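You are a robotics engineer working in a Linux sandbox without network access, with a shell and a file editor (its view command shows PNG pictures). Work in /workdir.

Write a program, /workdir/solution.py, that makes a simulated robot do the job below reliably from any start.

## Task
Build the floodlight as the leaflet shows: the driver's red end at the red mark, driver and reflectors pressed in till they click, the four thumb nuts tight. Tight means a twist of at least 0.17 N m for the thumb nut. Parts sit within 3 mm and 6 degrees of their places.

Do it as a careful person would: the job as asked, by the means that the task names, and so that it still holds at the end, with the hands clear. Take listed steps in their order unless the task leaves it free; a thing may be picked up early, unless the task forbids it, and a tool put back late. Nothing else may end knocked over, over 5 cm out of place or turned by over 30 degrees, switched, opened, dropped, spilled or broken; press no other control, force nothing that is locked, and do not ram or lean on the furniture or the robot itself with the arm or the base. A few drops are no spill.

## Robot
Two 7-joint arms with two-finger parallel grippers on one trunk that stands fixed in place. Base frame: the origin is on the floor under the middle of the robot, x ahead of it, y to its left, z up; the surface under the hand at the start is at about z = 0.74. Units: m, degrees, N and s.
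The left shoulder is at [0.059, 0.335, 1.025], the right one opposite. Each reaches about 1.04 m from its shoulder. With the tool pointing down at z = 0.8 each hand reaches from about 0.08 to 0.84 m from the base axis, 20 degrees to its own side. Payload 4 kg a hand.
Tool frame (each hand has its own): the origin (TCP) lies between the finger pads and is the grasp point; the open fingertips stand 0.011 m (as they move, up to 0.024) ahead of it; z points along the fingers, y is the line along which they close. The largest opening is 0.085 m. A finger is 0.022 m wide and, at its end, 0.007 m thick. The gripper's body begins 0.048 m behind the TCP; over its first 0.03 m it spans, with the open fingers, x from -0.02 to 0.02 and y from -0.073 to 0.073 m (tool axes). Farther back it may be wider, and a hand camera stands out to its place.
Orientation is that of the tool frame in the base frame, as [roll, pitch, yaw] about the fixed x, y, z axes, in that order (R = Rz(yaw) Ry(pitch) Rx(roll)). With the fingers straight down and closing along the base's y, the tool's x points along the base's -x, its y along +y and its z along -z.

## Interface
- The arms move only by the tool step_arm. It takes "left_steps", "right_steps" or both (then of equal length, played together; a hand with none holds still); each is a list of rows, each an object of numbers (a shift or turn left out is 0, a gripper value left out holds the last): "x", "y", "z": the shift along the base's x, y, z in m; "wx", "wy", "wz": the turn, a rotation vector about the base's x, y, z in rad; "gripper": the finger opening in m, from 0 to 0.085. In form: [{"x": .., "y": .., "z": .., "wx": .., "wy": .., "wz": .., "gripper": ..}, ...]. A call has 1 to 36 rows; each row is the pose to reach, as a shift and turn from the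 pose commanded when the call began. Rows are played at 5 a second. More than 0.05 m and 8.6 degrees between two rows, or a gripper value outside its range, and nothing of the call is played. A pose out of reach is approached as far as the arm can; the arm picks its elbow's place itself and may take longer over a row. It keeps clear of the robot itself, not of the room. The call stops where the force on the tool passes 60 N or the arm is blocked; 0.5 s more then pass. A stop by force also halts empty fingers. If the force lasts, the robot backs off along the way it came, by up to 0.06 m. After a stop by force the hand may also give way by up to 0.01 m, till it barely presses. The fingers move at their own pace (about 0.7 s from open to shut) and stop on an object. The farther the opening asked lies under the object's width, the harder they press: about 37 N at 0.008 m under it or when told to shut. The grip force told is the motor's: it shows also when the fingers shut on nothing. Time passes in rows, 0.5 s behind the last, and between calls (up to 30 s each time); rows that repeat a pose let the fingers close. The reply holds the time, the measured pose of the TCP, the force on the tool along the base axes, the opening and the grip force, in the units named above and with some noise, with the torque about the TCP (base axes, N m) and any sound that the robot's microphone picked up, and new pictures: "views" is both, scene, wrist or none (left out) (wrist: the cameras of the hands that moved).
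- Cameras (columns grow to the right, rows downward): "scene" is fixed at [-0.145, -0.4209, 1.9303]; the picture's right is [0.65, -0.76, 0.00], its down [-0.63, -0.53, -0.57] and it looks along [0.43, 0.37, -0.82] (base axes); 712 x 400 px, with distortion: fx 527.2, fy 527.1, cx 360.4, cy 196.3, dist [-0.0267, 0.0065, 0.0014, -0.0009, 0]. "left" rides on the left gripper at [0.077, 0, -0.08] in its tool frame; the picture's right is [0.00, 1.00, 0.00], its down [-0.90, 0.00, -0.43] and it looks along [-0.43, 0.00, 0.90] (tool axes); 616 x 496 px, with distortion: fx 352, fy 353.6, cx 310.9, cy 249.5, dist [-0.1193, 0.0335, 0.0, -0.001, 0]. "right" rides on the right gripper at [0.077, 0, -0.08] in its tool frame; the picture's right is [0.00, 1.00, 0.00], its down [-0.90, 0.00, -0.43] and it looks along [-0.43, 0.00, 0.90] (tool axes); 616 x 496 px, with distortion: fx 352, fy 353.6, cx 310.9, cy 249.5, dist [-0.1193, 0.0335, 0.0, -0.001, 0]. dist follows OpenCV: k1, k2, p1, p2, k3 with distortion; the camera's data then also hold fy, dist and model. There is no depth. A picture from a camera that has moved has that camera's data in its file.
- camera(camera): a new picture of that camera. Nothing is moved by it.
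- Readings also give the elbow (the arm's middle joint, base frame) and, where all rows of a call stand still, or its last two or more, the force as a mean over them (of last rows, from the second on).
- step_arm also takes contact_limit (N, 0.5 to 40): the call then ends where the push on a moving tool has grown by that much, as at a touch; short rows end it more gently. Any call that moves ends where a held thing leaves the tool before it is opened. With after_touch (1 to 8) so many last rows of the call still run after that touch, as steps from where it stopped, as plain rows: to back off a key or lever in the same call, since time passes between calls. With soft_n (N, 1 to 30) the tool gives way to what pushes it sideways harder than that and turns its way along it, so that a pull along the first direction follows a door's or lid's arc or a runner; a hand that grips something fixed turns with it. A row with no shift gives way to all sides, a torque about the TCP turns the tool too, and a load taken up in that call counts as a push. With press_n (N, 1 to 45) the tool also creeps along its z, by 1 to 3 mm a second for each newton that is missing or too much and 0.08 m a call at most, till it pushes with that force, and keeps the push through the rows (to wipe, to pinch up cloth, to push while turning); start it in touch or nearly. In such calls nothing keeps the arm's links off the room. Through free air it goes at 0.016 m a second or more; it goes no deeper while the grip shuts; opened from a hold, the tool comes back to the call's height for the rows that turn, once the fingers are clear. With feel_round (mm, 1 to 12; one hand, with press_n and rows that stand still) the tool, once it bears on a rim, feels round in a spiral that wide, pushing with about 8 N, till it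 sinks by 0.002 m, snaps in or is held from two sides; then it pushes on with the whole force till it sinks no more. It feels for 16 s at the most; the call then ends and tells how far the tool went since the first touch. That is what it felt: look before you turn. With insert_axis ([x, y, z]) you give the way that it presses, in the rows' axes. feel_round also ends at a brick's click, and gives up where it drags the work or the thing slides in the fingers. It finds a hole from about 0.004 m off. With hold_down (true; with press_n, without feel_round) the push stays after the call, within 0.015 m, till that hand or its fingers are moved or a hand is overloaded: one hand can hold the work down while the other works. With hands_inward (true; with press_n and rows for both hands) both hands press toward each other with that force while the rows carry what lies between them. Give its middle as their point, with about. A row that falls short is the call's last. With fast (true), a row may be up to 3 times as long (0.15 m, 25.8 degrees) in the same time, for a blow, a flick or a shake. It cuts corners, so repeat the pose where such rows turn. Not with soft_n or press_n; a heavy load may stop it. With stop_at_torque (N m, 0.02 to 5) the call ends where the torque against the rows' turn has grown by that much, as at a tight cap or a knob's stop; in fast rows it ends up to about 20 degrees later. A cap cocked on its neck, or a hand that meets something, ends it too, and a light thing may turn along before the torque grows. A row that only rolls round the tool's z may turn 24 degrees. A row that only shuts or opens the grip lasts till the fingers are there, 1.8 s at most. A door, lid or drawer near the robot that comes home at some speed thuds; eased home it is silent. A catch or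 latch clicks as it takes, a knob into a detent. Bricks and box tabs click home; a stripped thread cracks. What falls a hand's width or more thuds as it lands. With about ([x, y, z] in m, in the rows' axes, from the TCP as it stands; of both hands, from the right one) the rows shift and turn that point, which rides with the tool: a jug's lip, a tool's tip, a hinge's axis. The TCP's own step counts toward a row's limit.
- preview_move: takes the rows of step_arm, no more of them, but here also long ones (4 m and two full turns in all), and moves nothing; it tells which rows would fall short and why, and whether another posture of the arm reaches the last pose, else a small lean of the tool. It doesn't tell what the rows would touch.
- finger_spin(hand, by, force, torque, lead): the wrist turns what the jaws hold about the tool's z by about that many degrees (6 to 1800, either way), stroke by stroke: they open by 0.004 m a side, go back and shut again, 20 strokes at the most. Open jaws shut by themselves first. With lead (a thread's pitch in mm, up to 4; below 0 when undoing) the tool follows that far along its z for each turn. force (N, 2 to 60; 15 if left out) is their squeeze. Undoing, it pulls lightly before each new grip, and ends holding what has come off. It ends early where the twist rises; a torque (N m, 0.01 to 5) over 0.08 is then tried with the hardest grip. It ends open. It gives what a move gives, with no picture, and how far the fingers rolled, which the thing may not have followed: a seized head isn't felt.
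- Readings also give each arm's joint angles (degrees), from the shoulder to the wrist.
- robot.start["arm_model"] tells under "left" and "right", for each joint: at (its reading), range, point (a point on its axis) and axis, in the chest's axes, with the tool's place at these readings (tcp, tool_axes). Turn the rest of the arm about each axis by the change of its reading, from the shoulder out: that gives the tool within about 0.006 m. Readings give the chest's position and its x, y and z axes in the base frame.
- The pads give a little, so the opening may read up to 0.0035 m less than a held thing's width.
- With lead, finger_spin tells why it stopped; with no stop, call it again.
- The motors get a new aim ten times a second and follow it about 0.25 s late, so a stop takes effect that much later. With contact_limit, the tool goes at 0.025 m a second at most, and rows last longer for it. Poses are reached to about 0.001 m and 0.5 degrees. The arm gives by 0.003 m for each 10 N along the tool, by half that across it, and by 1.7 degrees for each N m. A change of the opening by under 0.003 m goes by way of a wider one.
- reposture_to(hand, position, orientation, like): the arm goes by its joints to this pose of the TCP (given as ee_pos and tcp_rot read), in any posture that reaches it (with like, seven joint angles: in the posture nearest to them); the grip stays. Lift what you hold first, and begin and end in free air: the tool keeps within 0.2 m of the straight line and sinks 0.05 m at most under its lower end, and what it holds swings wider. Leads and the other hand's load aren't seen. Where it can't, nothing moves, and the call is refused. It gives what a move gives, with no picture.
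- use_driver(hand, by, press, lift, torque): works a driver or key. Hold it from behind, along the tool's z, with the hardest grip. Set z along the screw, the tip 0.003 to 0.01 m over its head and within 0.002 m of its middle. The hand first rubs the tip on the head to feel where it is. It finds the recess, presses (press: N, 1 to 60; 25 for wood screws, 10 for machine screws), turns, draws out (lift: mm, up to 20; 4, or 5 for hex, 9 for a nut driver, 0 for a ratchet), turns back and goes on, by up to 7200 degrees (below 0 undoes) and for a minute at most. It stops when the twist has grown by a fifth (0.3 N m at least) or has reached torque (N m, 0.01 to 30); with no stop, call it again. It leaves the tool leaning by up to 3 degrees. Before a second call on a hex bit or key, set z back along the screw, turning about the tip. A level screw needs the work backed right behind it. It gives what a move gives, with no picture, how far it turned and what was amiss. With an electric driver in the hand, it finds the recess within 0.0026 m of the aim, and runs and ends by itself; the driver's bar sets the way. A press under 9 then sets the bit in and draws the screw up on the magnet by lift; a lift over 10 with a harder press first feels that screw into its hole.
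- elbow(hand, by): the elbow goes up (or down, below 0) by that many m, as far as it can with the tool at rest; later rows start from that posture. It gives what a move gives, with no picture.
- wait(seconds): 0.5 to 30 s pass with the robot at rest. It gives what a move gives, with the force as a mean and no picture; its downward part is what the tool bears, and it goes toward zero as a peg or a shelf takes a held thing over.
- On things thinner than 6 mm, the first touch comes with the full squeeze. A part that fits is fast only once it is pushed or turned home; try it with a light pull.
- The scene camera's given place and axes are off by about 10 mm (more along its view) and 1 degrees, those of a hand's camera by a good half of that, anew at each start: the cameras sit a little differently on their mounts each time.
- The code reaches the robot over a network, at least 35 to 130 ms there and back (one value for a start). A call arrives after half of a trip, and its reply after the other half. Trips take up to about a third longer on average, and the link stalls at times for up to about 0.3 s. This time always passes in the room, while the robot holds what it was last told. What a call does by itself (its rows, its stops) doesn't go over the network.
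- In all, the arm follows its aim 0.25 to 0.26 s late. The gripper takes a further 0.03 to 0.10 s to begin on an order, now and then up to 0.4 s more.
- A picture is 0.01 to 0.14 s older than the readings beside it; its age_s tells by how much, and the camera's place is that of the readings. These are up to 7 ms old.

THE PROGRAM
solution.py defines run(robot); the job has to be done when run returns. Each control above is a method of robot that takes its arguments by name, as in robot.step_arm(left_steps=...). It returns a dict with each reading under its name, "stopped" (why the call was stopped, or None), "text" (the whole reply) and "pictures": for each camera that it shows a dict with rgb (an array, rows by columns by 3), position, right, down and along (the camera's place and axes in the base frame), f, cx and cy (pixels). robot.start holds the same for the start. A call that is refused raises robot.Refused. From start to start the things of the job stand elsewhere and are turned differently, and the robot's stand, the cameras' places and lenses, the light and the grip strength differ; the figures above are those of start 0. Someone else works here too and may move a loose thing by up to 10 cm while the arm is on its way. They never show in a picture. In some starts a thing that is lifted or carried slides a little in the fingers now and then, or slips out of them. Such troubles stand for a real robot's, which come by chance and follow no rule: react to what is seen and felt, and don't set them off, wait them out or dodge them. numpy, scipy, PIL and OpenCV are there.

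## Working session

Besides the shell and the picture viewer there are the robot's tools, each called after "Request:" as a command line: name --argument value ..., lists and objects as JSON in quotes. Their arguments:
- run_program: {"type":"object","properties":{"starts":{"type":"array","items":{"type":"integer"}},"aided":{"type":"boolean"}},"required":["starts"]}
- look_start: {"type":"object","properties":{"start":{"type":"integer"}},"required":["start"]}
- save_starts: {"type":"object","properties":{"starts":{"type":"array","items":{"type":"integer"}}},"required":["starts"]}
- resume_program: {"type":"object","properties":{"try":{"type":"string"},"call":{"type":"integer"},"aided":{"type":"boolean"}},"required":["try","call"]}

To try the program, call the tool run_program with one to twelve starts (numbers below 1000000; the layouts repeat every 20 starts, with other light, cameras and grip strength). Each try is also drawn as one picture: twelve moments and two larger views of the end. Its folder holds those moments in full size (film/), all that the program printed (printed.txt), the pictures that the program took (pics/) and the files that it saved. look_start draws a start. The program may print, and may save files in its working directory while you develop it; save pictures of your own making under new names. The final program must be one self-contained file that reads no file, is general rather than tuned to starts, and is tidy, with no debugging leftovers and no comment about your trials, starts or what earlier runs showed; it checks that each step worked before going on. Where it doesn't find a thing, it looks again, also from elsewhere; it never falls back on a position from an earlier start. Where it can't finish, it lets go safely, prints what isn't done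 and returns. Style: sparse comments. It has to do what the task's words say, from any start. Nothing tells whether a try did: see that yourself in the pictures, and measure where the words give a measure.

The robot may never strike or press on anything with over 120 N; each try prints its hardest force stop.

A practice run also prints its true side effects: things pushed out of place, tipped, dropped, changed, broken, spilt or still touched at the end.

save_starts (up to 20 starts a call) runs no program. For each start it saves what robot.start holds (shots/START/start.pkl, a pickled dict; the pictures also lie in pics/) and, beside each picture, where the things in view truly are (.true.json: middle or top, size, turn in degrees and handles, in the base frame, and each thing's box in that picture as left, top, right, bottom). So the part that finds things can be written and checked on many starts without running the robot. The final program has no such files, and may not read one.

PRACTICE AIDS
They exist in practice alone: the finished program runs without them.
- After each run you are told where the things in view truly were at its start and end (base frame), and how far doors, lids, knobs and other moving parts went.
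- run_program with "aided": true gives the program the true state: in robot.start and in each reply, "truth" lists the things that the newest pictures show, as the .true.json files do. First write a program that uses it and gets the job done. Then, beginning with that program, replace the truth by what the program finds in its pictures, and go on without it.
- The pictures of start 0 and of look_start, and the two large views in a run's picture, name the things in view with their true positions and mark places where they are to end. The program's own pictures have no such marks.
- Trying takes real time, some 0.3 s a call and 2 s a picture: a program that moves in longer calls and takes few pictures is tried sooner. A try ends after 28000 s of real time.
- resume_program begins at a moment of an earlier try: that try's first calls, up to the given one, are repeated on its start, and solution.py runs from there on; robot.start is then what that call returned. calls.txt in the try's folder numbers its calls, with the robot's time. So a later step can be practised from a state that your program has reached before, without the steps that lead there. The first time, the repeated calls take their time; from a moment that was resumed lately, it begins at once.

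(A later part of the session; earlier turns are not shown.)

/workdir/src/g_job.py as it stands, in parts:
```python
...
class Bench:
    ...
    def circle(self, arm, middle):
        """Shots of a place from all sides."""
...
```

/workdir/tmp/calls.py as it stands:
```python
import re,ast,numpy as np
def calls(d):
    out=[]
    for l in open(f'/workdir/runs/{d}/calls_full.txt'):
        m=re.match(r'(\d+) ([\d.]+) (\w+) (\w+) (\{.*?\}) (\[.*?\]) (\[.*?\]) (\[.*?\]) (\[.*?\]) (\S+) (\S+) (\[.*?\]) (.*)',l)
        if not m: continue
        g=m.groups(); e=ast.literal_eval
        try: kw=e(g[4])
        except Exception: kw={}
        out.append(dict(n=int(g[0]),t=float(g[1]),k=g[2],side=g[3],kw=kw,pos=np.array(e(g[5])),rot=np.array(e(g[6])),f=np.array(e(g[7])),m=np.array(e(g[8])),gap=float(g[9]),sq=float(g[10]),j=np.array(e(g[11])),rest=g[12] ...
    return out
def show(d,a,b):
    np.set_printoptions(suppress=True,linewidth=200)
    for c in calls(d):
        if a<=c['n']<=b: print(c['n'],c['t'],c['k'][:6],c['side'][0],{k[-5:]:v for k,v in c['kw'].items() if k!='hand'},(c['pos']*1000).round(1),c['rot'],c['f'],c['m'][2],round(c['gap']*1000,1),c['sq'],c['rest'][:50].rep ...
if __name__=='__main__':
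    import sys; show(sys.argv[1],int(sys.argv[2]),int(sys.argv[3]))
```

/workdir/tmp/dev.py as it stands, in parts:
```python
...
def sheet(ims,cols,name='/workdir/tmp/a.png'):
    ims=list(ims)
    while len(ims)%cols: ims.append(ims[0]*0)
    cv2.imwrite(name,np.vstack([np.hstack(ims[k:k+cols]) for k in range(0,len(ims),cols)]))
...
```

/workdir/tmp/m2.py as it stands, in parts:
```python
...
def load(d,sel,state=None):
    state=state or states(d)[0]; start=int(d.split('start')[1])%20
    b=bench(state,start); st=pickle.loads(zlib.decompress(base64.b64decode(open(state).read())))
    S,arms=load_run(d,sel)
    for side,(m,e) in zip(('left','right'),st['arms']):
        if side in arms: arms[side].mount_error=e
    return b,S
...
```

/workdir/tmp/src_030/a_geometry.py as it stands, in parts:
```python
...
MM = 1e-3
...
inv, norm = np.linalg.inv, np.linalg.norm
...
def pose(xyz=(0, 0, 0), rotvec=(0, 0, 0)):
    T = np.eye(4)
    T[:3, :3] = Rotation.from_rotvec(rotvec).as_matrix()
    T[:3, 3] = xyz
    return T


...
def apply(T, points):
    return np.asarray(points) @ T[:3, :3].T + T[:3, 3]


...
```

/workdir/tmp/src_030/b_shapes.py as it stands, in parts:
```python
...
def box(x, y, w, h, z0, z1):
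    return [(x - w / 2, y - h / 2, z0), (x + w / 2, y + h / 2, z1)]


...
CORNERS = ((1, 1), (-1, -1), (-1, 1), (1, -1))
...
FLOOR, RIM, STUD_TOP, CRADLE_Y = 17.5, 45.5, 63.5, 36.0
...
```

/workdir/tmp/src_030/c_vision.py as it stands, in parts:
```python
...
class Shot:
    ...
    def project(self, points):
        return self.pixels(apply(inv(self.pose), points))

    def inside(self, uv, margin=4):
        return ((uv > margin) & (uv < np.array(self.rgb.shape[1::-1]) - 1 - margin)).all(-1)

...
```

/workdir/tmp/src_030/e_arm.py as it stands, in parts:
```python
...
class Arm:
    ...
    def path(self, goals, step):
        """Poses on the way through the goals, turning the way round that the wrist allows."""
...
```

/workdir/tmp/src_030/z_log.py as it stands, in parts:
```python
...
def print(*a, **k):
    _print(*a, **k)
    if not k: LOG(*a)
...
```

View /workdir/tmp/a.png

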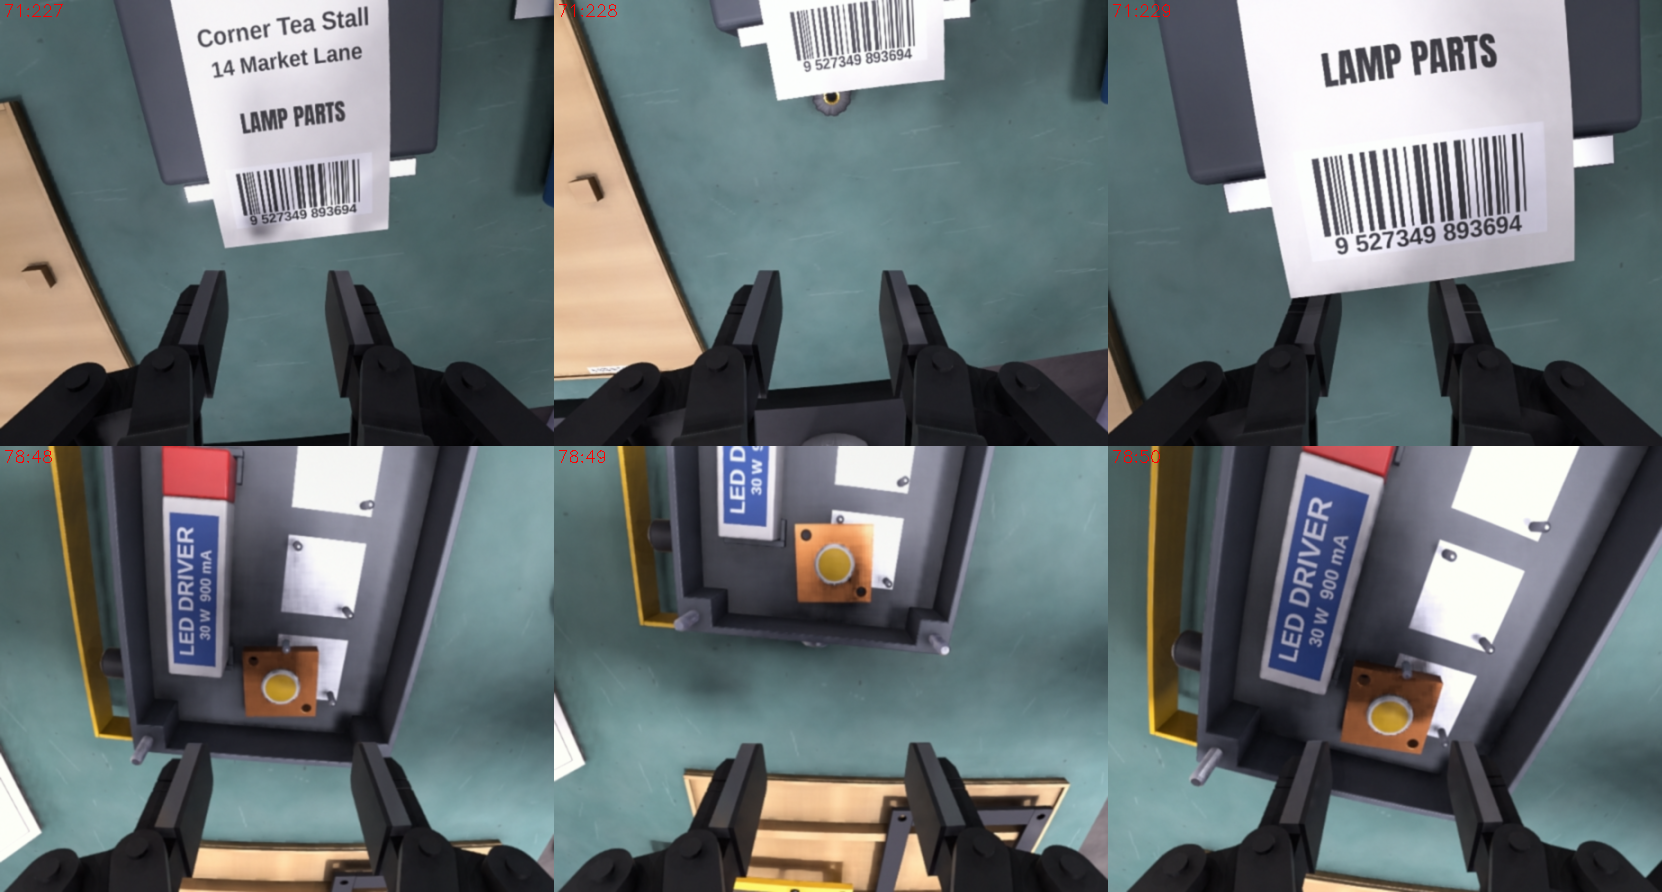

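```bash
cd /workdir && python3 - <<'E'
import sys,json; sys.path.insert(0,'/workdir/tmp')
from m2 import *
for t in json.load(open('shots/11/pics/000_scene.true.json'))['things']:
    if 'label' in t['name']: print(t['name'],t['centre'],t['size'])
b,S=load('030_start78',range(13,23)); H=b.housing; ims=[]
extra=[box(43*i,CRADLE_Y+15.5*j,18,3,FLOOR,FLOOR+12) for i,j in CORNERS]
for s in S:
    c=s.project(apply(H.pose,np.array([[0,CRADLE_Y,FLOOR]])*MM))[0]
    if not s.inside(c,60) or norm(s.pose[:3,3]-H.middle)>.26: continue
    Z=3; im=cv2.resize(bgr(s),None,fx=Z,fy=Z,interpolation=cv2.INTER_CUBIC); im=cv2.convertScaleAbs(im,alpha=1.6)
    for bx in extra:
        for p in s.project(apply(H.pose,np.array(list(itertools.product(*np.array(bx).T)))*MM)): cv2.circle(im,tuple(((p+.5)*Z-.5).round().astype(int).tolist()),1,(0,255,0),-1)
    ims.append(cv2.getRectSubPix(im,(600,600),tuple((c*Z).tolist())))
sheet(ims[:6],3)
E
python3 tmp/calls.py 030_start78 138 143;  python3 tmp/calls.py 030_start78 179 183; python3 tmp/calls.py 030_start78 240 246
```

```text
address label [0.545, -0.395, 0.815] [0.076, 0.114, 0.0]
138 349.3 step_a l {'steps': 9} [506.1 294.1 868.6] [-179.7    0.1  -90.4] [ 0.  -0.3  0. ] 0.01 52.1 0.1 
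140 360.1 step_a l {'steps': 9} [507.3 233.8 841.5] [-179.9    0.   -79. ] [ 0.1  0.2 -0.6] -0.04 44.0 0.0 
141 361.8 step_a l {'steps': 6, 'limit': 7} [505.7 234.5 819.8] [-179.9    0.   -78.5] [-0.2 -0.3  0. ] 0.02 44.0 0.0 
142 363.0 step_a l {'steps': 3} [506.7 234.7 818.9] [179.6  -0.2 -78.5] [-0.5  0.4  0.5] 0.03 44.0 0.1 
180 467.4 step_a l {'steps': 9} [509.2 220.  844.2] [-179.8   15.   -78.7] [-0.2  0.5 -0.3] -0.01 44.2 0.0 
181 469.4 step_a l {'steps': 7, 'limit': 7} [509.3 219.  818.1] [-180.    15.2  -78.4] [ 0.  -0.1 -0.2] -0.01 44.2 0.1 
182 470.6 step_a l {'steps': 3} [508.6 220.  819.2] [-179.9   15.2  -78.4] [-0.4  0.6 -0.1] 0.0 44.2 0.1 
183 471.8 step_a l {'steps': 3} [509.  219.2 819.2] [-180.    15.2  -78.4] [ 0.6  1.7 -0.2] -0.01 44.2 0.0 
241 664.6 step_a l {'steps': 9} [508.  259.4 842.5] [-179.9  -15.3 -102.5] [ 0.7  0.9 -0.6] 0.01 44.5 0.1 
242 666.4 step_a l {'steps': 6, 'limit': 7} [507.8 259.2 821.5] [ 179.7  -15.  -102.4] [-0.9 -0.5  0. ] 0.02 44.5 0.0 
244 673.4 step_a l {'steps': 31, 'limit': 5} [506.  250.7 789.1] [ 179.6  -15.  -102.5] [-0.8  0.6  1.6] -0.01 44.5 0.3 stopped in row 31 (left hand): the force on the to
245 674.6 step_a l {'steps': 3} [505.9 250.5 790. ] [ 179.7  -14.9 -102.4] [ 0.1  0.2 -0.3] 0.01 44.5 0.1 
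246 676.0 step_a l {'steps': 3} [506.2 250.7 790.8] [ 179.8  -14.9 -102.5] [ 0.6 -0.7  1.8] -0.01 28.5 0.4 
```

View /workdir/tmp/a.png

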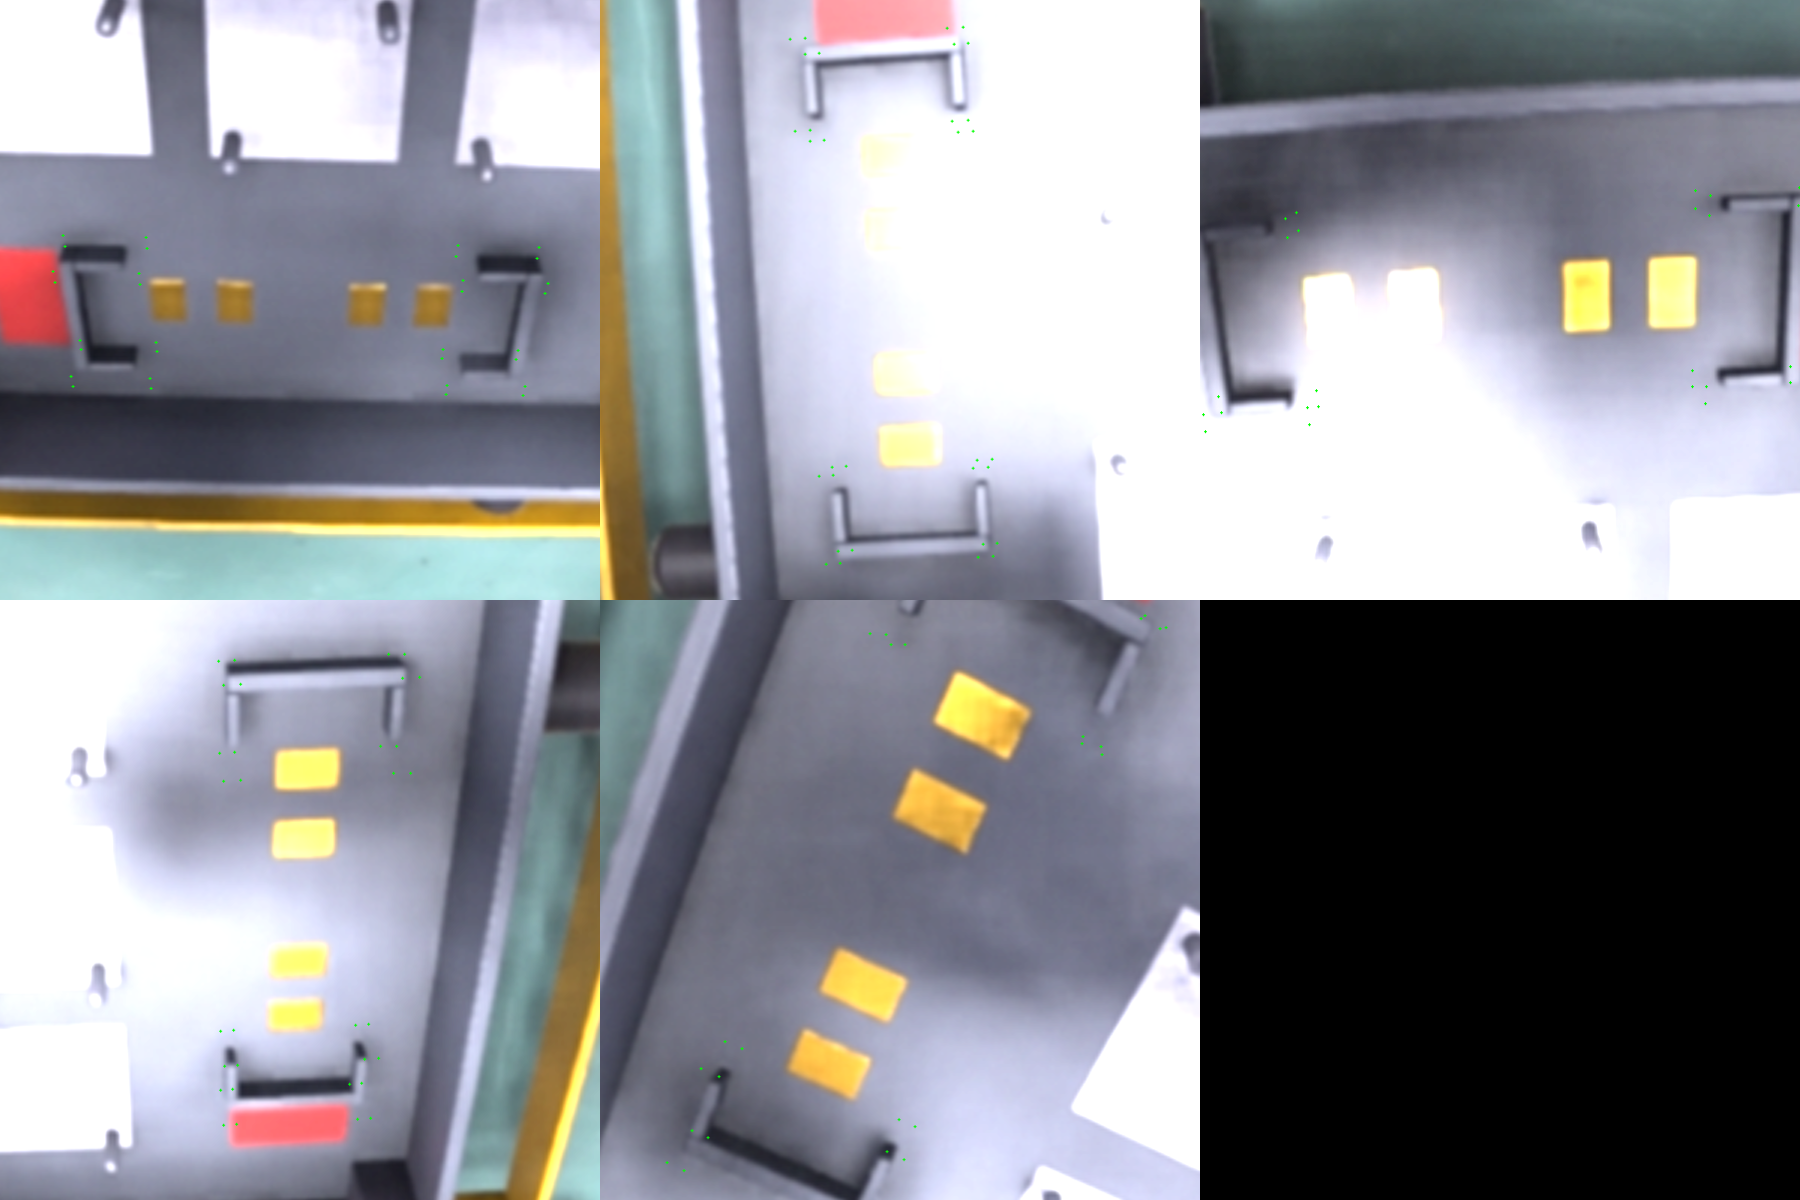

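```bash
cd /workdir; cat build.sh; wc -l src/*.py; cat tmp/s.sh
```

```text
#!/bin/bash
# build.sh [statefile [extra.py]]: dev build with logging; "final": clean build
cd /workdir
if [ "$1" = final ]; then cat src/[a-y]_*.py | grep -v -E '^\s*LOG\(' > solution.py
else cat src/[a-z]_*.py > solution.py
  if [ -n "$1" ]; then echo "_STATE = '$(cat $1)'" >> solution.py; echo "_BASE = $(basename $1 | tr -dc 0-9)" >> solution.py; fi
  if [ -n "$2" ]; then cat $2 >> solution.py; fi
fi
python3 -m py_compile solution.py
   80 src/a_geometry.py
  183 src/b_shapes.py
  219 src/c_vision.py
  234 src/d_search.py
  198 src/e_arm.py
  110 src/f_bench.py
  655 src/g_job.py
   74 src/z_log.py
 1753 total
#!/bin/bash
# summary of runs
for d in /workdir/runs/$1_*; do echo "== $(basename $d)"; grep -v -E "cand|stage|   fallen" $d/log.txt | awk '
/^(driver|LED|reflector|seal|cover|thumb)/ {cur=$0; shown=0; next}
function show(){ if(!shown&&cur){print "["cur"]"; shown=1}; print substr($0,1,150)}
/^  held/ {if($3<0.62) show(); next}
/^  (seen|before|seated)/ {if($2<0.68) show(); next}
/^  housing/ {if($2<0.52) show(); next}
/^  grasp cost/ {if($3>1.5) show(); next}
/^  pressed/ {if($2==5) show(); next}
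/^  thread True/ {next}
/^  spun/ {if($3<0.55) show(); next}
/heard: snap/ {next}
/doubtful \[\]/ {next}
/twist at the wrist/ {next}
/^(init|fine|stock|  gap)/ {next}
/twists/ {tw=tw" "$(NF-3)$(NF-2)$(NF-1)NF-2; sq=$NF; next}
{show()}
END {print "twists" tw, "grip", sq}'; done
```

```bash
cd /workdir; cat src/a_geometry.py src/b_shapes.py
```

```text
"""Builds the floodlight: driver, LED modules, reflectors, seal, cover, thumb nuts.

Things are located by fitting their edges to the hand cameras' pictures.
Poses are 4x4 matrices; lengths are in m, except in the shape drawings (mm).
"""
import copy
import itertools
import re

import cv2
import numpy as np
from scipy import fft, ndimage, optimize
from scipy.spatial.transform import Rotation

MM = 1e-3
TABLE = 0.74
OPEN = 0.085
DOWN = np.diag([-1.0, 1.0, -1.0, 1.0])
inv, norm = np.linalg.inv, np.linalg.norm


# ---------------------------------------------------------------- geometry

def pose(xyz=(0, 0, 0), rotvec=(0, 0, 0)):
    T = np.eye(4)
    T[:3, :3] = Rotation.from_rotvec(rotvec).as_matrix()
    T[:3, 3] = xyz
    return T


def at(x=0.0, y=0.0, z=0.0, yaw=0.0):
    return pose((x, y, z), (0, 0, np.radians(yaw)))


def apply(T, points):
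    return np.asarray(points) @ T[:3, :3].T + T[:3, 3]


def rotvec(T):
    return Rotation.from_matrix(T[:3, :3]).as_rotvec()


def twist(T):
    return np.r_[T[:3, 3], rotvec(T)]


def yaw_of(T):
    return np.degrees(np.arctan2(-T[0, 1], T[1, 1]))


def tilt_of(T):
    return np.degrees(np.arccos(np.clip(T[2, 2], -1, 1)))


def level(T):
    return at(*T[:3, 3], yaw_of(T))


def wrap(angle, period=360.0):
    return (angle + period / 2) % period - period / 2


def apart(A, B):
    return norm(A[:2, 3] - B[:2, 3])


def unit(v):
    return v / np.maximum(norm(v, axis=-1, keepdims=True), 1e-12)


def blocked(eye, points, boxes, slack=1.5 * MM):
    """Tells for each point whether one of the boxes lies between it and the eye."""
    if not len(boxes):
        return np.zeros(len(points), bool)
    way = unit(eye - points)[:, None] + 1e-9
    a, b = (boxes[:, 0] - points[:, None]) / way, (boxes[:, 1] - points[:, None]) / way
    enter, leave = np.minimum(a, b).max(2), np.maximum(a, b).min(2)
    return ((leave > np.maximum(enter, slack)) & (enter < norm(eye - points, axis=1)[:, None])).any(1)


# ---------------------------------------------------------------- shapes (mm)

# An edge's tone weighs R, G, B so that the sum rises toward the inside of its outline.
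ANY, LIGHT, DARK = (0, 0, 0), (0.58, 0.58, 0.58), (-0.58, -0.58, -0.58)
RED, BLUE, YELLOW = (1, -0.6, -0.4), (-1, -0.3, 0.6), (0.6, 0.5, -1)


def edge(points, tangents, tone, bulge=0.0, ridge=False):
    rest = np.tile([*tone, bulge * MM, ridge, 0], (len(points), 1))
    return np.c_[points * MM, np.broadcast_to(tangents, points.shape), rest]


def line(a, b, tone=ANY, step=3.0, bulge=0.0):
    a, b = np.array(a, float), np.array(b, float)
    length = norm(b - a)
    s = np.linspace(1.5, length - 1.5, max(2, round(length / step)))
    return edge(a + np.outer(s, unit(b - a)), unit(b - a), tone, bulge)


def outline(corners, z, tone=ANY, step=3.0):
    return np.vstack([line((*a, z), (*b, z), tone, step) for a, b in zip(corners, corners[1:] + corners[:1])])


def rect(x, y, z, w, h, tone=ANY, step=3.0):
    return outline([(x + i * w / 2, y + j * h / 2) for i, j in ((-1, -1), (1, -1), (1, 1), (-1, 1))], z, tone, step)


def ring(x, y, z, r, tone=ANY, count=24, ridge=False, arc=(0, 360)):
    a = np.radians(np.interp(np.arange(count) + 0.5, (0, count), arc))
    c, s = np.cos(a), np.sin(a)
    return edge(np.c_[x + r * c, y + r * s, z + 0 * a], np.c_[-s, c, 0 * a], tone, ridge=ridge)


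def rod(a, b, r, tone=ANY, step=1.5):
    return np.vstack([line(a, b, tone, step, r), line(b, a, tone, step, r)])


def cage(w, d, h):
    posts = [line((i * w / 2, j * d / 2, 0), (i * w / 2, j * d / 2, h)) for i, j in CORNERS]
    return np.vstack([rect(0, 0, 0, w, d), rect(0, 0, h, w, d), *posts])


def slab(edges, thickness):
    """Marks a top outline as a plate's: where its side shows, the lower edge counts instead."""
    edges[:, 11] = thickness * MM
    return edges


def flipped(edges):
    edges[:, 3:6] *= -1
    return edges


def box(x, y, w, h, z0, z1):
    return [(x - w / 2, y - h / 2, z0), (x + w / 2, y + h / 2, z1)]


class Shape:
    """Edges, sight-blocking boxes and colours of a part; the origin is the middle of its underside.

    turns: how many ways round it fits (0 if round). lies: its usual height over the table.
    bulk: further boxes that the hand has to keep off.
    """

    def __init__(self, name, size, edges, boxes=(), paint=(), turns=0, lies=0, bulk=()):
        self.name, self.size, self.turns, self.lies = name, np.array(size) * MM, turns, lies * MM
        self.paint = [(colour, rows[:, :3]) for colour, rows in paint]
        self.edges = np.vstack(edges)
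        self.boxes, self.bulk = (np.array(b, float).reshape(-1, 2, 3) * MM for b in (boxes, bulk))
        self.radius = norm(self.size[:2]) / 2 if turns else self.size[0] / 2
        self.large, self.fallen, self.rests = self.radius > 0.06, self, [at()]

    def may_lie(self, tilts, ways=(0,), **looks):
        """Adds the poses that it may take after a fall, and how it looks when overturned."""
        if looks:
            self.fallen = Shape(self.name, self.size / MM, **looks)
        for tilt, way in itertools.product(tilts, ways):
            T = pose(rotvec=(0, np.radians(tilt), 0)) @ at(z=-self.size[2] / 2, yaw=way)
            self.rests.append(at(z=-apply(T, self.fallen.edges[:, :3])[:, 2].min()) @ T)


def hull_points(shape):
    if not shape.turns:
        return shape.fallen.edges[shape.fallen.edges[:, 9] == 0, :3][::3]
    return np.array(list(itertools.product((-0.5, 0, 0.5), (-0.5, 0, 0.5), (0, 1)))) * shape.size


CORNERS = ((1, 1), (-1, -1), (-1, 1), (1, -1))
STUDS = [(86 * i, 61 * j) for i, j in CORNERS]
PADS = [(x, -22) for x in (-50, 0, 50)]
FLOOR, RIM, STUD_TOP, CRADLE_Y = 17.5, 45.5, 63.5, 36.0


def frame_boxes(height):
    return ([box(0, 61 * s, 190, 18, 0, height) for s in (-1, 1)]
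            + [box(86 * s, 0, 18, 140, 0, height) for s in (-1, 1)])


def round_boxes(d, z0, z1):
    return [box(0, 0, d * a, d * b, z0, z1) for a, b in ((1, 0.4), (0.87, 0.68), (0.68, 0.87), (0.4, 1))]


HOUSING = Shape(
    'housing', (190, 140, RIM),
    [rect(0, 0, RIM, 189.5, 139.5, step=4),
     outline([(91.5, -52.5), (91.5, 52.5), (77.5, 52.5), (77.5, 66.5), (-77.5, 66.5), (-77.5, 52.5), (-91.5, 52.5),
              (-91.5, -52.5), (-77.5, -52.5), (-77.5, -66.5), (77.5, -66.5), (77.5, -52.5)], RIM, DARK, 4),
     rect(62.5, CRADLE_Y, FLOOR + 0.6, 15.2, 28.2, RED, 2),
     *[rect(x, y, FLOOR + 0.3, 38, 38, LIGHT) for x, y in PADS],
     *[rect(x, CRADLE_Y, FLOOR + 0.3, 8, 12) for x in (-30, -15, 15, 30)],
     *[rod((x, y, RIM + 4), (x, y, STUD_TOP), 2.9) for x, y in STUDS]],
    [*[box(0, 68.25 * s, 190, 3.5, 0, RIM) for s in (-1, 1)],
     *[box(93.25 * s, 0, 3.5, 140, 0, RIM) for s in (-1, 1)],
     *[box(86.25 * i, 61.25 * j, 17.5, 17.5, 0, RIM) for i, j in CORNERS],
     *[box(50 * s, CRADLE_Y, 4, 32, FLOOR, FLOOR + 10) for s in (-1, 1)]],
    [('red', rect(63.5, CRADLE_Y, FLOOR, 7, 20)), ('grey', rect(0, 0, RIM, 180, 130, step=10))], 1, 0,
    [box(0, 0, 190, 140, 0, FLOOR), box(0, 84, 206, 28, 0, 40), *[box(99 * s, 28, 8, 84, 0, 40) for s in (-1, 1)],
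     *[box(x, y, 6, 6, 0, STUD_TOP) for x, y in STUDS],
     *[box(x + 14.5 * s, y + 14.5 * s, 5, 5, 0, FLOOR + 9) for x, y in PADS for s in (-1, 1)]])
DRIVER = Shape(
    'driver', (96, 26, 24),
    [rect(-9, 0, 24, 66, 19.8, BLUE), rect(40, 0, 23.4, 16, 26, RED, 2), rect(-8, 0, 23.4, 80, 25.8)],
    [box(0, 0, 96, 26, 0, 24)], [('blue', rect(-9, 0, 24, 61, 16)), ('red', rect(40, 0, 24, 8, 16))], 1, 4)
MODULE = Shape(
    'LED module', (40, 40, 8),
    [slab(rect(0, 0, 8, 40, 40), 8), ring(0, 0, 11, 8.25, YELLOW, 32),
     *[ring(14.5 * s, 14.5 * s, 7.9, 2.7, DARK, 14) for s in (-1, 1)]],
    [box(0, 0, 40, 40, 0, 8)], [('yellow', ring(0, 0, 11, 5)), ('warm', ring(0, 0, 8, 15))], 2, 14)
CUP = Shape(
    'reflector', (42, 42, 19),
    [ring(0, 0, 19, 20.4, LIGHT, 72, ridge=True), ring(0, 0, 3, 10.8, count=16)],
    round_boxes(38, 14, 18), [('grey', ring(0, 0, 17, 17))], 0, 3)
HELD_CUP = Shape(  # what the hand's own camera shows of it
    'reflector', (42, 42, 19),
    [ring(0, 0, z, r, count=count, arc=arc) for z, r, count, arc in (
        (19, 19, 22, (135, 225)), (19, 20.55, 22, (-60, 60)), (0, 13.05, 12, (145, 215)),
        (1.5, 10.85, 28, (-110, 110)), (15, 21, 8, (110, 145)), (15, 21, 8, (215, 250)))])
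NUT = Shape(
    'thumb nut', (25, 25, 16),
    [ring(0, 0, 16, 5, YELLOW), ring(0, 0, 15.8, 3.4, DARK, 16), ring(0, 0, 15, 12.15, count=36)],
    round_boxes(23, 4, 14), [('brass', ring(0, 0, 16, 4.2)), ('dark', ring(0, 0, 16, 9.5))], 0, 3)
SEAL = Shape(
    'seal frame', (190, 140, 5),
    [slab(rect(0, 0, 5, 190, 140, step=4), 5), slab(flipped(rect(0, 0, 5, 154, 104, step=4)), 5),
     *[ring(x, y, 5, 3.75, count=14) for x, y in STUDS]],
    frame_boxes(5), [('dark', rect(0, 0, 5, 172, 122, step=8)), ('ground', rect(0, 0, 5, 130, 80, step=8))], 2, 18)
COVER = Shape(
    'cover', (190, 140, 6),
    [slab(rect(0, 0, 6, 189.6, 139.6, step=4), 6), flipped(rect(0, 0, 5.8, 154, 104, YELLOW, 4)),
     *[ring(x, y, 6, 3.7, DARK, 14) for x, y in STUDS], slab(rect(0, 0, 40, 46, 14), 9)],
    frame_boxes(6), [('yellow', rect(0, 0, 6, 172, 122, step=8))], 2, 16,
    [box(0, 0, 180, 10, 0, 32), box(0, 0, 90, 130, 0, 28), box(0, 0, 46, 14, 0, 41)])
BOARD = Shape(
    'board', (330, 220, 10), [slab(rect(0, 0, 10, 330, 220, RED, 8), 10)],
    [box(0, 108 * s, 330, 4, 0, 10) for s in (-1, 1)] + [box(163 * s, 0, 4, 220, 0, 10) for s in (-1, 1)],
    [('wood', rect(0, 0, 6, 310, 200, step=16)), ('green', rect(0, 0, 0, 350, 240, step=16))], 2)

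DRIVER.may_lie(
    (90, 180, 270), (90,), boxes=[box(0, 0, 96, 26, 0, 23.4)],
    edges=[cage(96, 26, 23.4), rect(-9, 0, 24, 66, 19.8, BLUE),
           *[line((32, 13 * i, 11.7 + 11.7 * j), (32, 13 * j, 11.7 - 11.7 * i)) for i, j in CORNERS]],
    paint=[(colour, np.vstack([line((a, y, z), (b, y, z)) for y, z in ((13, 12), (-13, 12), (5, 0), (-5, 0))]))
           for colour, a, b in (('red', 33, 47), ('grey', -45, 29))])
DRIVER.may_lie((20, 160), (0, 90, 180, 270))
MODULE.may_lie(
    (22, 162), (0, 45, 90, 135), boxes=[box(0, 0, 40, 40, 0, 8)],
    edges=[cage(40, 40, 8), ring(0, 0, 11, 8.25, YELLOW),
           *[ring(14.5 * s, 14.5 * s, z, 2.7, count=12) for s in (-1, 1) for z in (0, 8)]],
    paint=[('tawny', np.vstack([ring(0, 0, 0, 5), rect(0, 0, 4, 40, 40, step=8)])),
           ('tawny', np.vstack([ring(0, 0, 0, 9.5), ring(0, 0, 8, 15)]))])
MODULE.may_lie((90, 180), (0, 90))
CUP.may_lie(
    (25, 62, 100, 155, 180), boxes=round_boxes(24, 0.3, 7) + round_boxes(31, 7, 13) + round_boxes(38, 13, 18.7),
    edges=[ring(0, 0, 19, 20.5, count=48), ring(0, 0, 15, 21), ring(0, 0, 0, 13.3, count=32), ring(0, 0, 0.3, 10.7)],
    paint=[('grey', np.vstack([ring(0, 0, 19, 16), ring(0, 0, 8, 17), ring(0, 0, 15, 21)]))])
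NUT.may_lie(
    (25, 90, 155, 180), boxes=round_boxes(13.5, 0.2, 4.5) + round_boxes(22.5, 4.7, 15.7),
    edges=[ring(0, 0, 15.3, 12), ring(0, 0, 4.5, 12.1), ring(0, 0, 4.4, 7.5), ring(0, 0, 0, 7.5), ring(0, 0, 0, 3.4, count=12),
           ring(0, 0, 16, 5, count=12), rod((0, 0, 4.5), (0, 0, 15), 12.3, step=1), rod((0, 0, 0), (0, 0, 4.5), 7.5)],
    paint=[('tawny', np.vstack([ring(0, 0, 0, 5.5), ring(0, 0, 2.2, 7.5)])),
           ('dark', np.vstack([ring(0, 0, z, r) for z, r in ((4.6, 10), (8, 12), (12, 12), (16, 9))]))])
```

```bash
cd /workdir; cat src/f_bench.py
```

```text
# ---------------------------------------------------------------- the bench

def hand_points(gap):
    """Points on the outside of the hand, in the tool frame."""
    g, tip = gap / MM / 2, fingertip(gap) / MM
    profile = (-3, 0), (0, 0), (3.5, 0), (7, 0), (10.5, 8), (14, 16), (16, 24), (20, 38)
    half = [(x, g + y, tip - z) for x in (-11, -5.5, 0, 5.5, 11) for y, z in profile]
    half += [(x, g + y, tip - z) for x in (-11, 11) for y in (0, 7) for z in (3, 6, 9)]
    half += [(20, 70, tip - 62), (-20, 70, tip - 62), (102, 15, -85), (80, 15, -72), (80, 45, -140),
             (-60, 20, -80), (-55, 20, -120), (-40, 15, -180), (-40, 25, -250), (40, 25, -250)]
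    return np.array([(x, s * y, z) for x, y, z in half for s in (-1, 1)]) * MM


def patch_areas(mask):
    labels, _ = ndimage.label(mask)
    return np.bincount(labels.ravel())[labels] * mask


class Ground:
    """A map of the bench: its boards, its free places, and what stands there besides the job's things."""

    CORNER, CELL, SIZE, STOREY = np.array([0.1, -0.9]), 0.004, (225, 450), 0.02
    CELLS = np.dstack([*(np.indices(SIZE) * CELL + CORNER[:, None, None]), np.full(SIZE, TABLE)])

    def __init__(self, shots, large_things):
        self.boards = find_boards(shots, large_things)
        self.to_board = np.min([beside(board, self.CELLS) for board in self.boards] + [np.ones(self.SIZE)], 0)
        green = np.any([valid & coloured(plan, 'green') for plan, valid in self.plans(shots, 0)], 0)
        green = patch_areas(ndimage.binary_opening(green, iterations=2)) > 400
        corners = cv2.convexHull(np.int32(np.argwhere(green.T)))
        self.top = cv2.fillConvexPoly(np.zeros(self.SIZE, np.uint8), corners, 1) > 0
        known = np.any([beside(t, self.CELLS) < 0.015 + 0.025 * (t.shape.name == HOUSING.name) for t in large_things], 0)
        unknown = self.top & ~green & ~known & (self.to_board > 0.008)
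        strange = ndimage.binary_opening(unknown, np.ones((13, 13)))
        # A wide strange thing is the leaflet, which leans back from its front edge.
        # The others count as 0.1 m high, and a label may stand out from their upper half.
        wide = ndimage.binary_propagation(self.distances(strange) < -0.11, mask=strange)
        heights = np.where(wide, np.minimum(2.2 * self.CELL * np.cumsum(strange, 0), 0.28), 0.1) * strange
        eaves = self.distances(strange & ~wide) < 0.03
        self.to_strange = np.array([self.distances((heights > z) | eaves & (0.05 < z < 0.09)) for z in np.arange(16) * self.STOREY])
        cluttered = patch_areas(ndimage.binary_opening(unknown, iterations=2)) > 220
        self.room = np.minimum(self.distances(cluttered | ~self.top) - 0.035, abs(self.to_board + 0.002) - 0.002)
        self.oddments = []

    def distances(self, mask):
        """How far each cell is from the mask; below 0 inside it."""
        spread = ndimage.distance_transform_edt
        return (spread(~mask) - spread(mask)) * self.CELL if mask.any() else np.ones(self.SIZE)

    def plans(self, shots, height):
        return (shot.plan(self.CORNER, self.CELL, self.SIZE, TABLE + height) for shot in shots)

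    def under(self, points):
        return tuple(np.clip(((points[..., :2] - self.CORNER) / self.CELL).round().astype(int), 0, np.array(self.SIZE) - 1).T)

    def note_oddments(self, shots, things):
        """Notes the small patches that are neither bench, board nor one of the things."""
        votes = np.zeros(self.SIZE)
        for plan, valid in self.plans(shots, 0.016):
            bare = coloured(plan, 'green') | coloured(plan, 'wood') & ~coloured(plan, 'tawny') & (self.to_board < 0.015)
            votes += valid * np.where(bare, -3, 2)
        odd = (votes > 0) & np.all([distance_to(t, self.CELLS) > 0.006 for t in things], 0)
        odd &= ndimage.binary_erosion(self.top, iterations=2) & (self.to_strange[0] > 0.015)
        labels, count = ndimage.label(ndimage.binary_opening(odd, np.ones((2, 2))))
        self.oddments = [self.CELLS[patch].mean(0) + (0, 0, 0.003) for patch in (labels == k + 1 for k in range(count))
                         if 5 < patch.sum() < 300]

    def free_spots(self, radius, things):
        spots = self.CELLS[::4, ::4][self.room[::4, ::4] > radius + 0.012]
        gaps = [beside(t, spots) for t in things] + [norm(spots - odd, axis=1) for odd in self.oddments]
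        return spots[np.min(gaps, 0) > radius + 0.025]

    def clearance(self, points):
        height = points[:, 2] - TABLE
        storeys = np.clip(height // self.STOREY, 0, len(self.to_strange) - 1).astype(int)
        tall = self.to_strange[(storeys, *self.under(points))] - 0.008
        rims = [np.maximum(abs(beside(board, points) + 0.002) - 0.002, 3 * (height - 0.010)) for board in self.boards]
        return np.min([tall, *rims])


def distance_to(thing, points):
    """How far the points are from the thing, taken as solid down to the table."""
    local, shape = apply(inv(thing.pose), points), thing.shape
    if thing.overturned:
        return (abs(local - shape.size * (0, 0, 0.5)) - shape.size / 2).max(-1)
    if not shape.turns:
        return np.maximum(norm(local[..., :2], axis=-1) - shape.radius, local[..., 2] - shape.size[2])
    boxes, local = np.vstack([shape.boxes, shape.bulk]), local[..., None, :]
    return np.maximum((boxes[:, 0] - local)[..., :2].max(-1), (local - boxes[:, 1]).max(-1)).min(-1)


def beside(thing, points):
    """How far the points are from the thing's outline, seen from above."""
    return (abs(apply(inv(level(thing.pose)), points)[..., :2]) - thing.shape.size[:2] / 2).max(-1)


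def joined(whole, part, seat):
    """The whole's shape with the part built in at its seat."""
    edges = part.edges.copy()
    edges[:, :3], edges[:, 3:6] = apply(seat, edges[:, :3]), edges[:, 3:6] @ seat[:3, :3].T
    shape = copy.copy(whole)
    covered = blocked(np.array([0, 0, 10.0]), apply(inv(seat), whole.edges[:, :3]), part.boxes + np.outer((-1, 1), (MM, MM, 0)))
    shape.edges = np.vstack([whole.edges[~covered], edges])
    shape.boxes = np.vstack([whole.boxes, part.boxes + seat[:3, 3]])
    shape.bulk = np.vstack([whole.bulk, part.bulk + seat[:3, 3]])
    if part is COVER:
        shape.paint = [(colour, apply(seat, points)) for colour, points in part.paint]
    return shape
```

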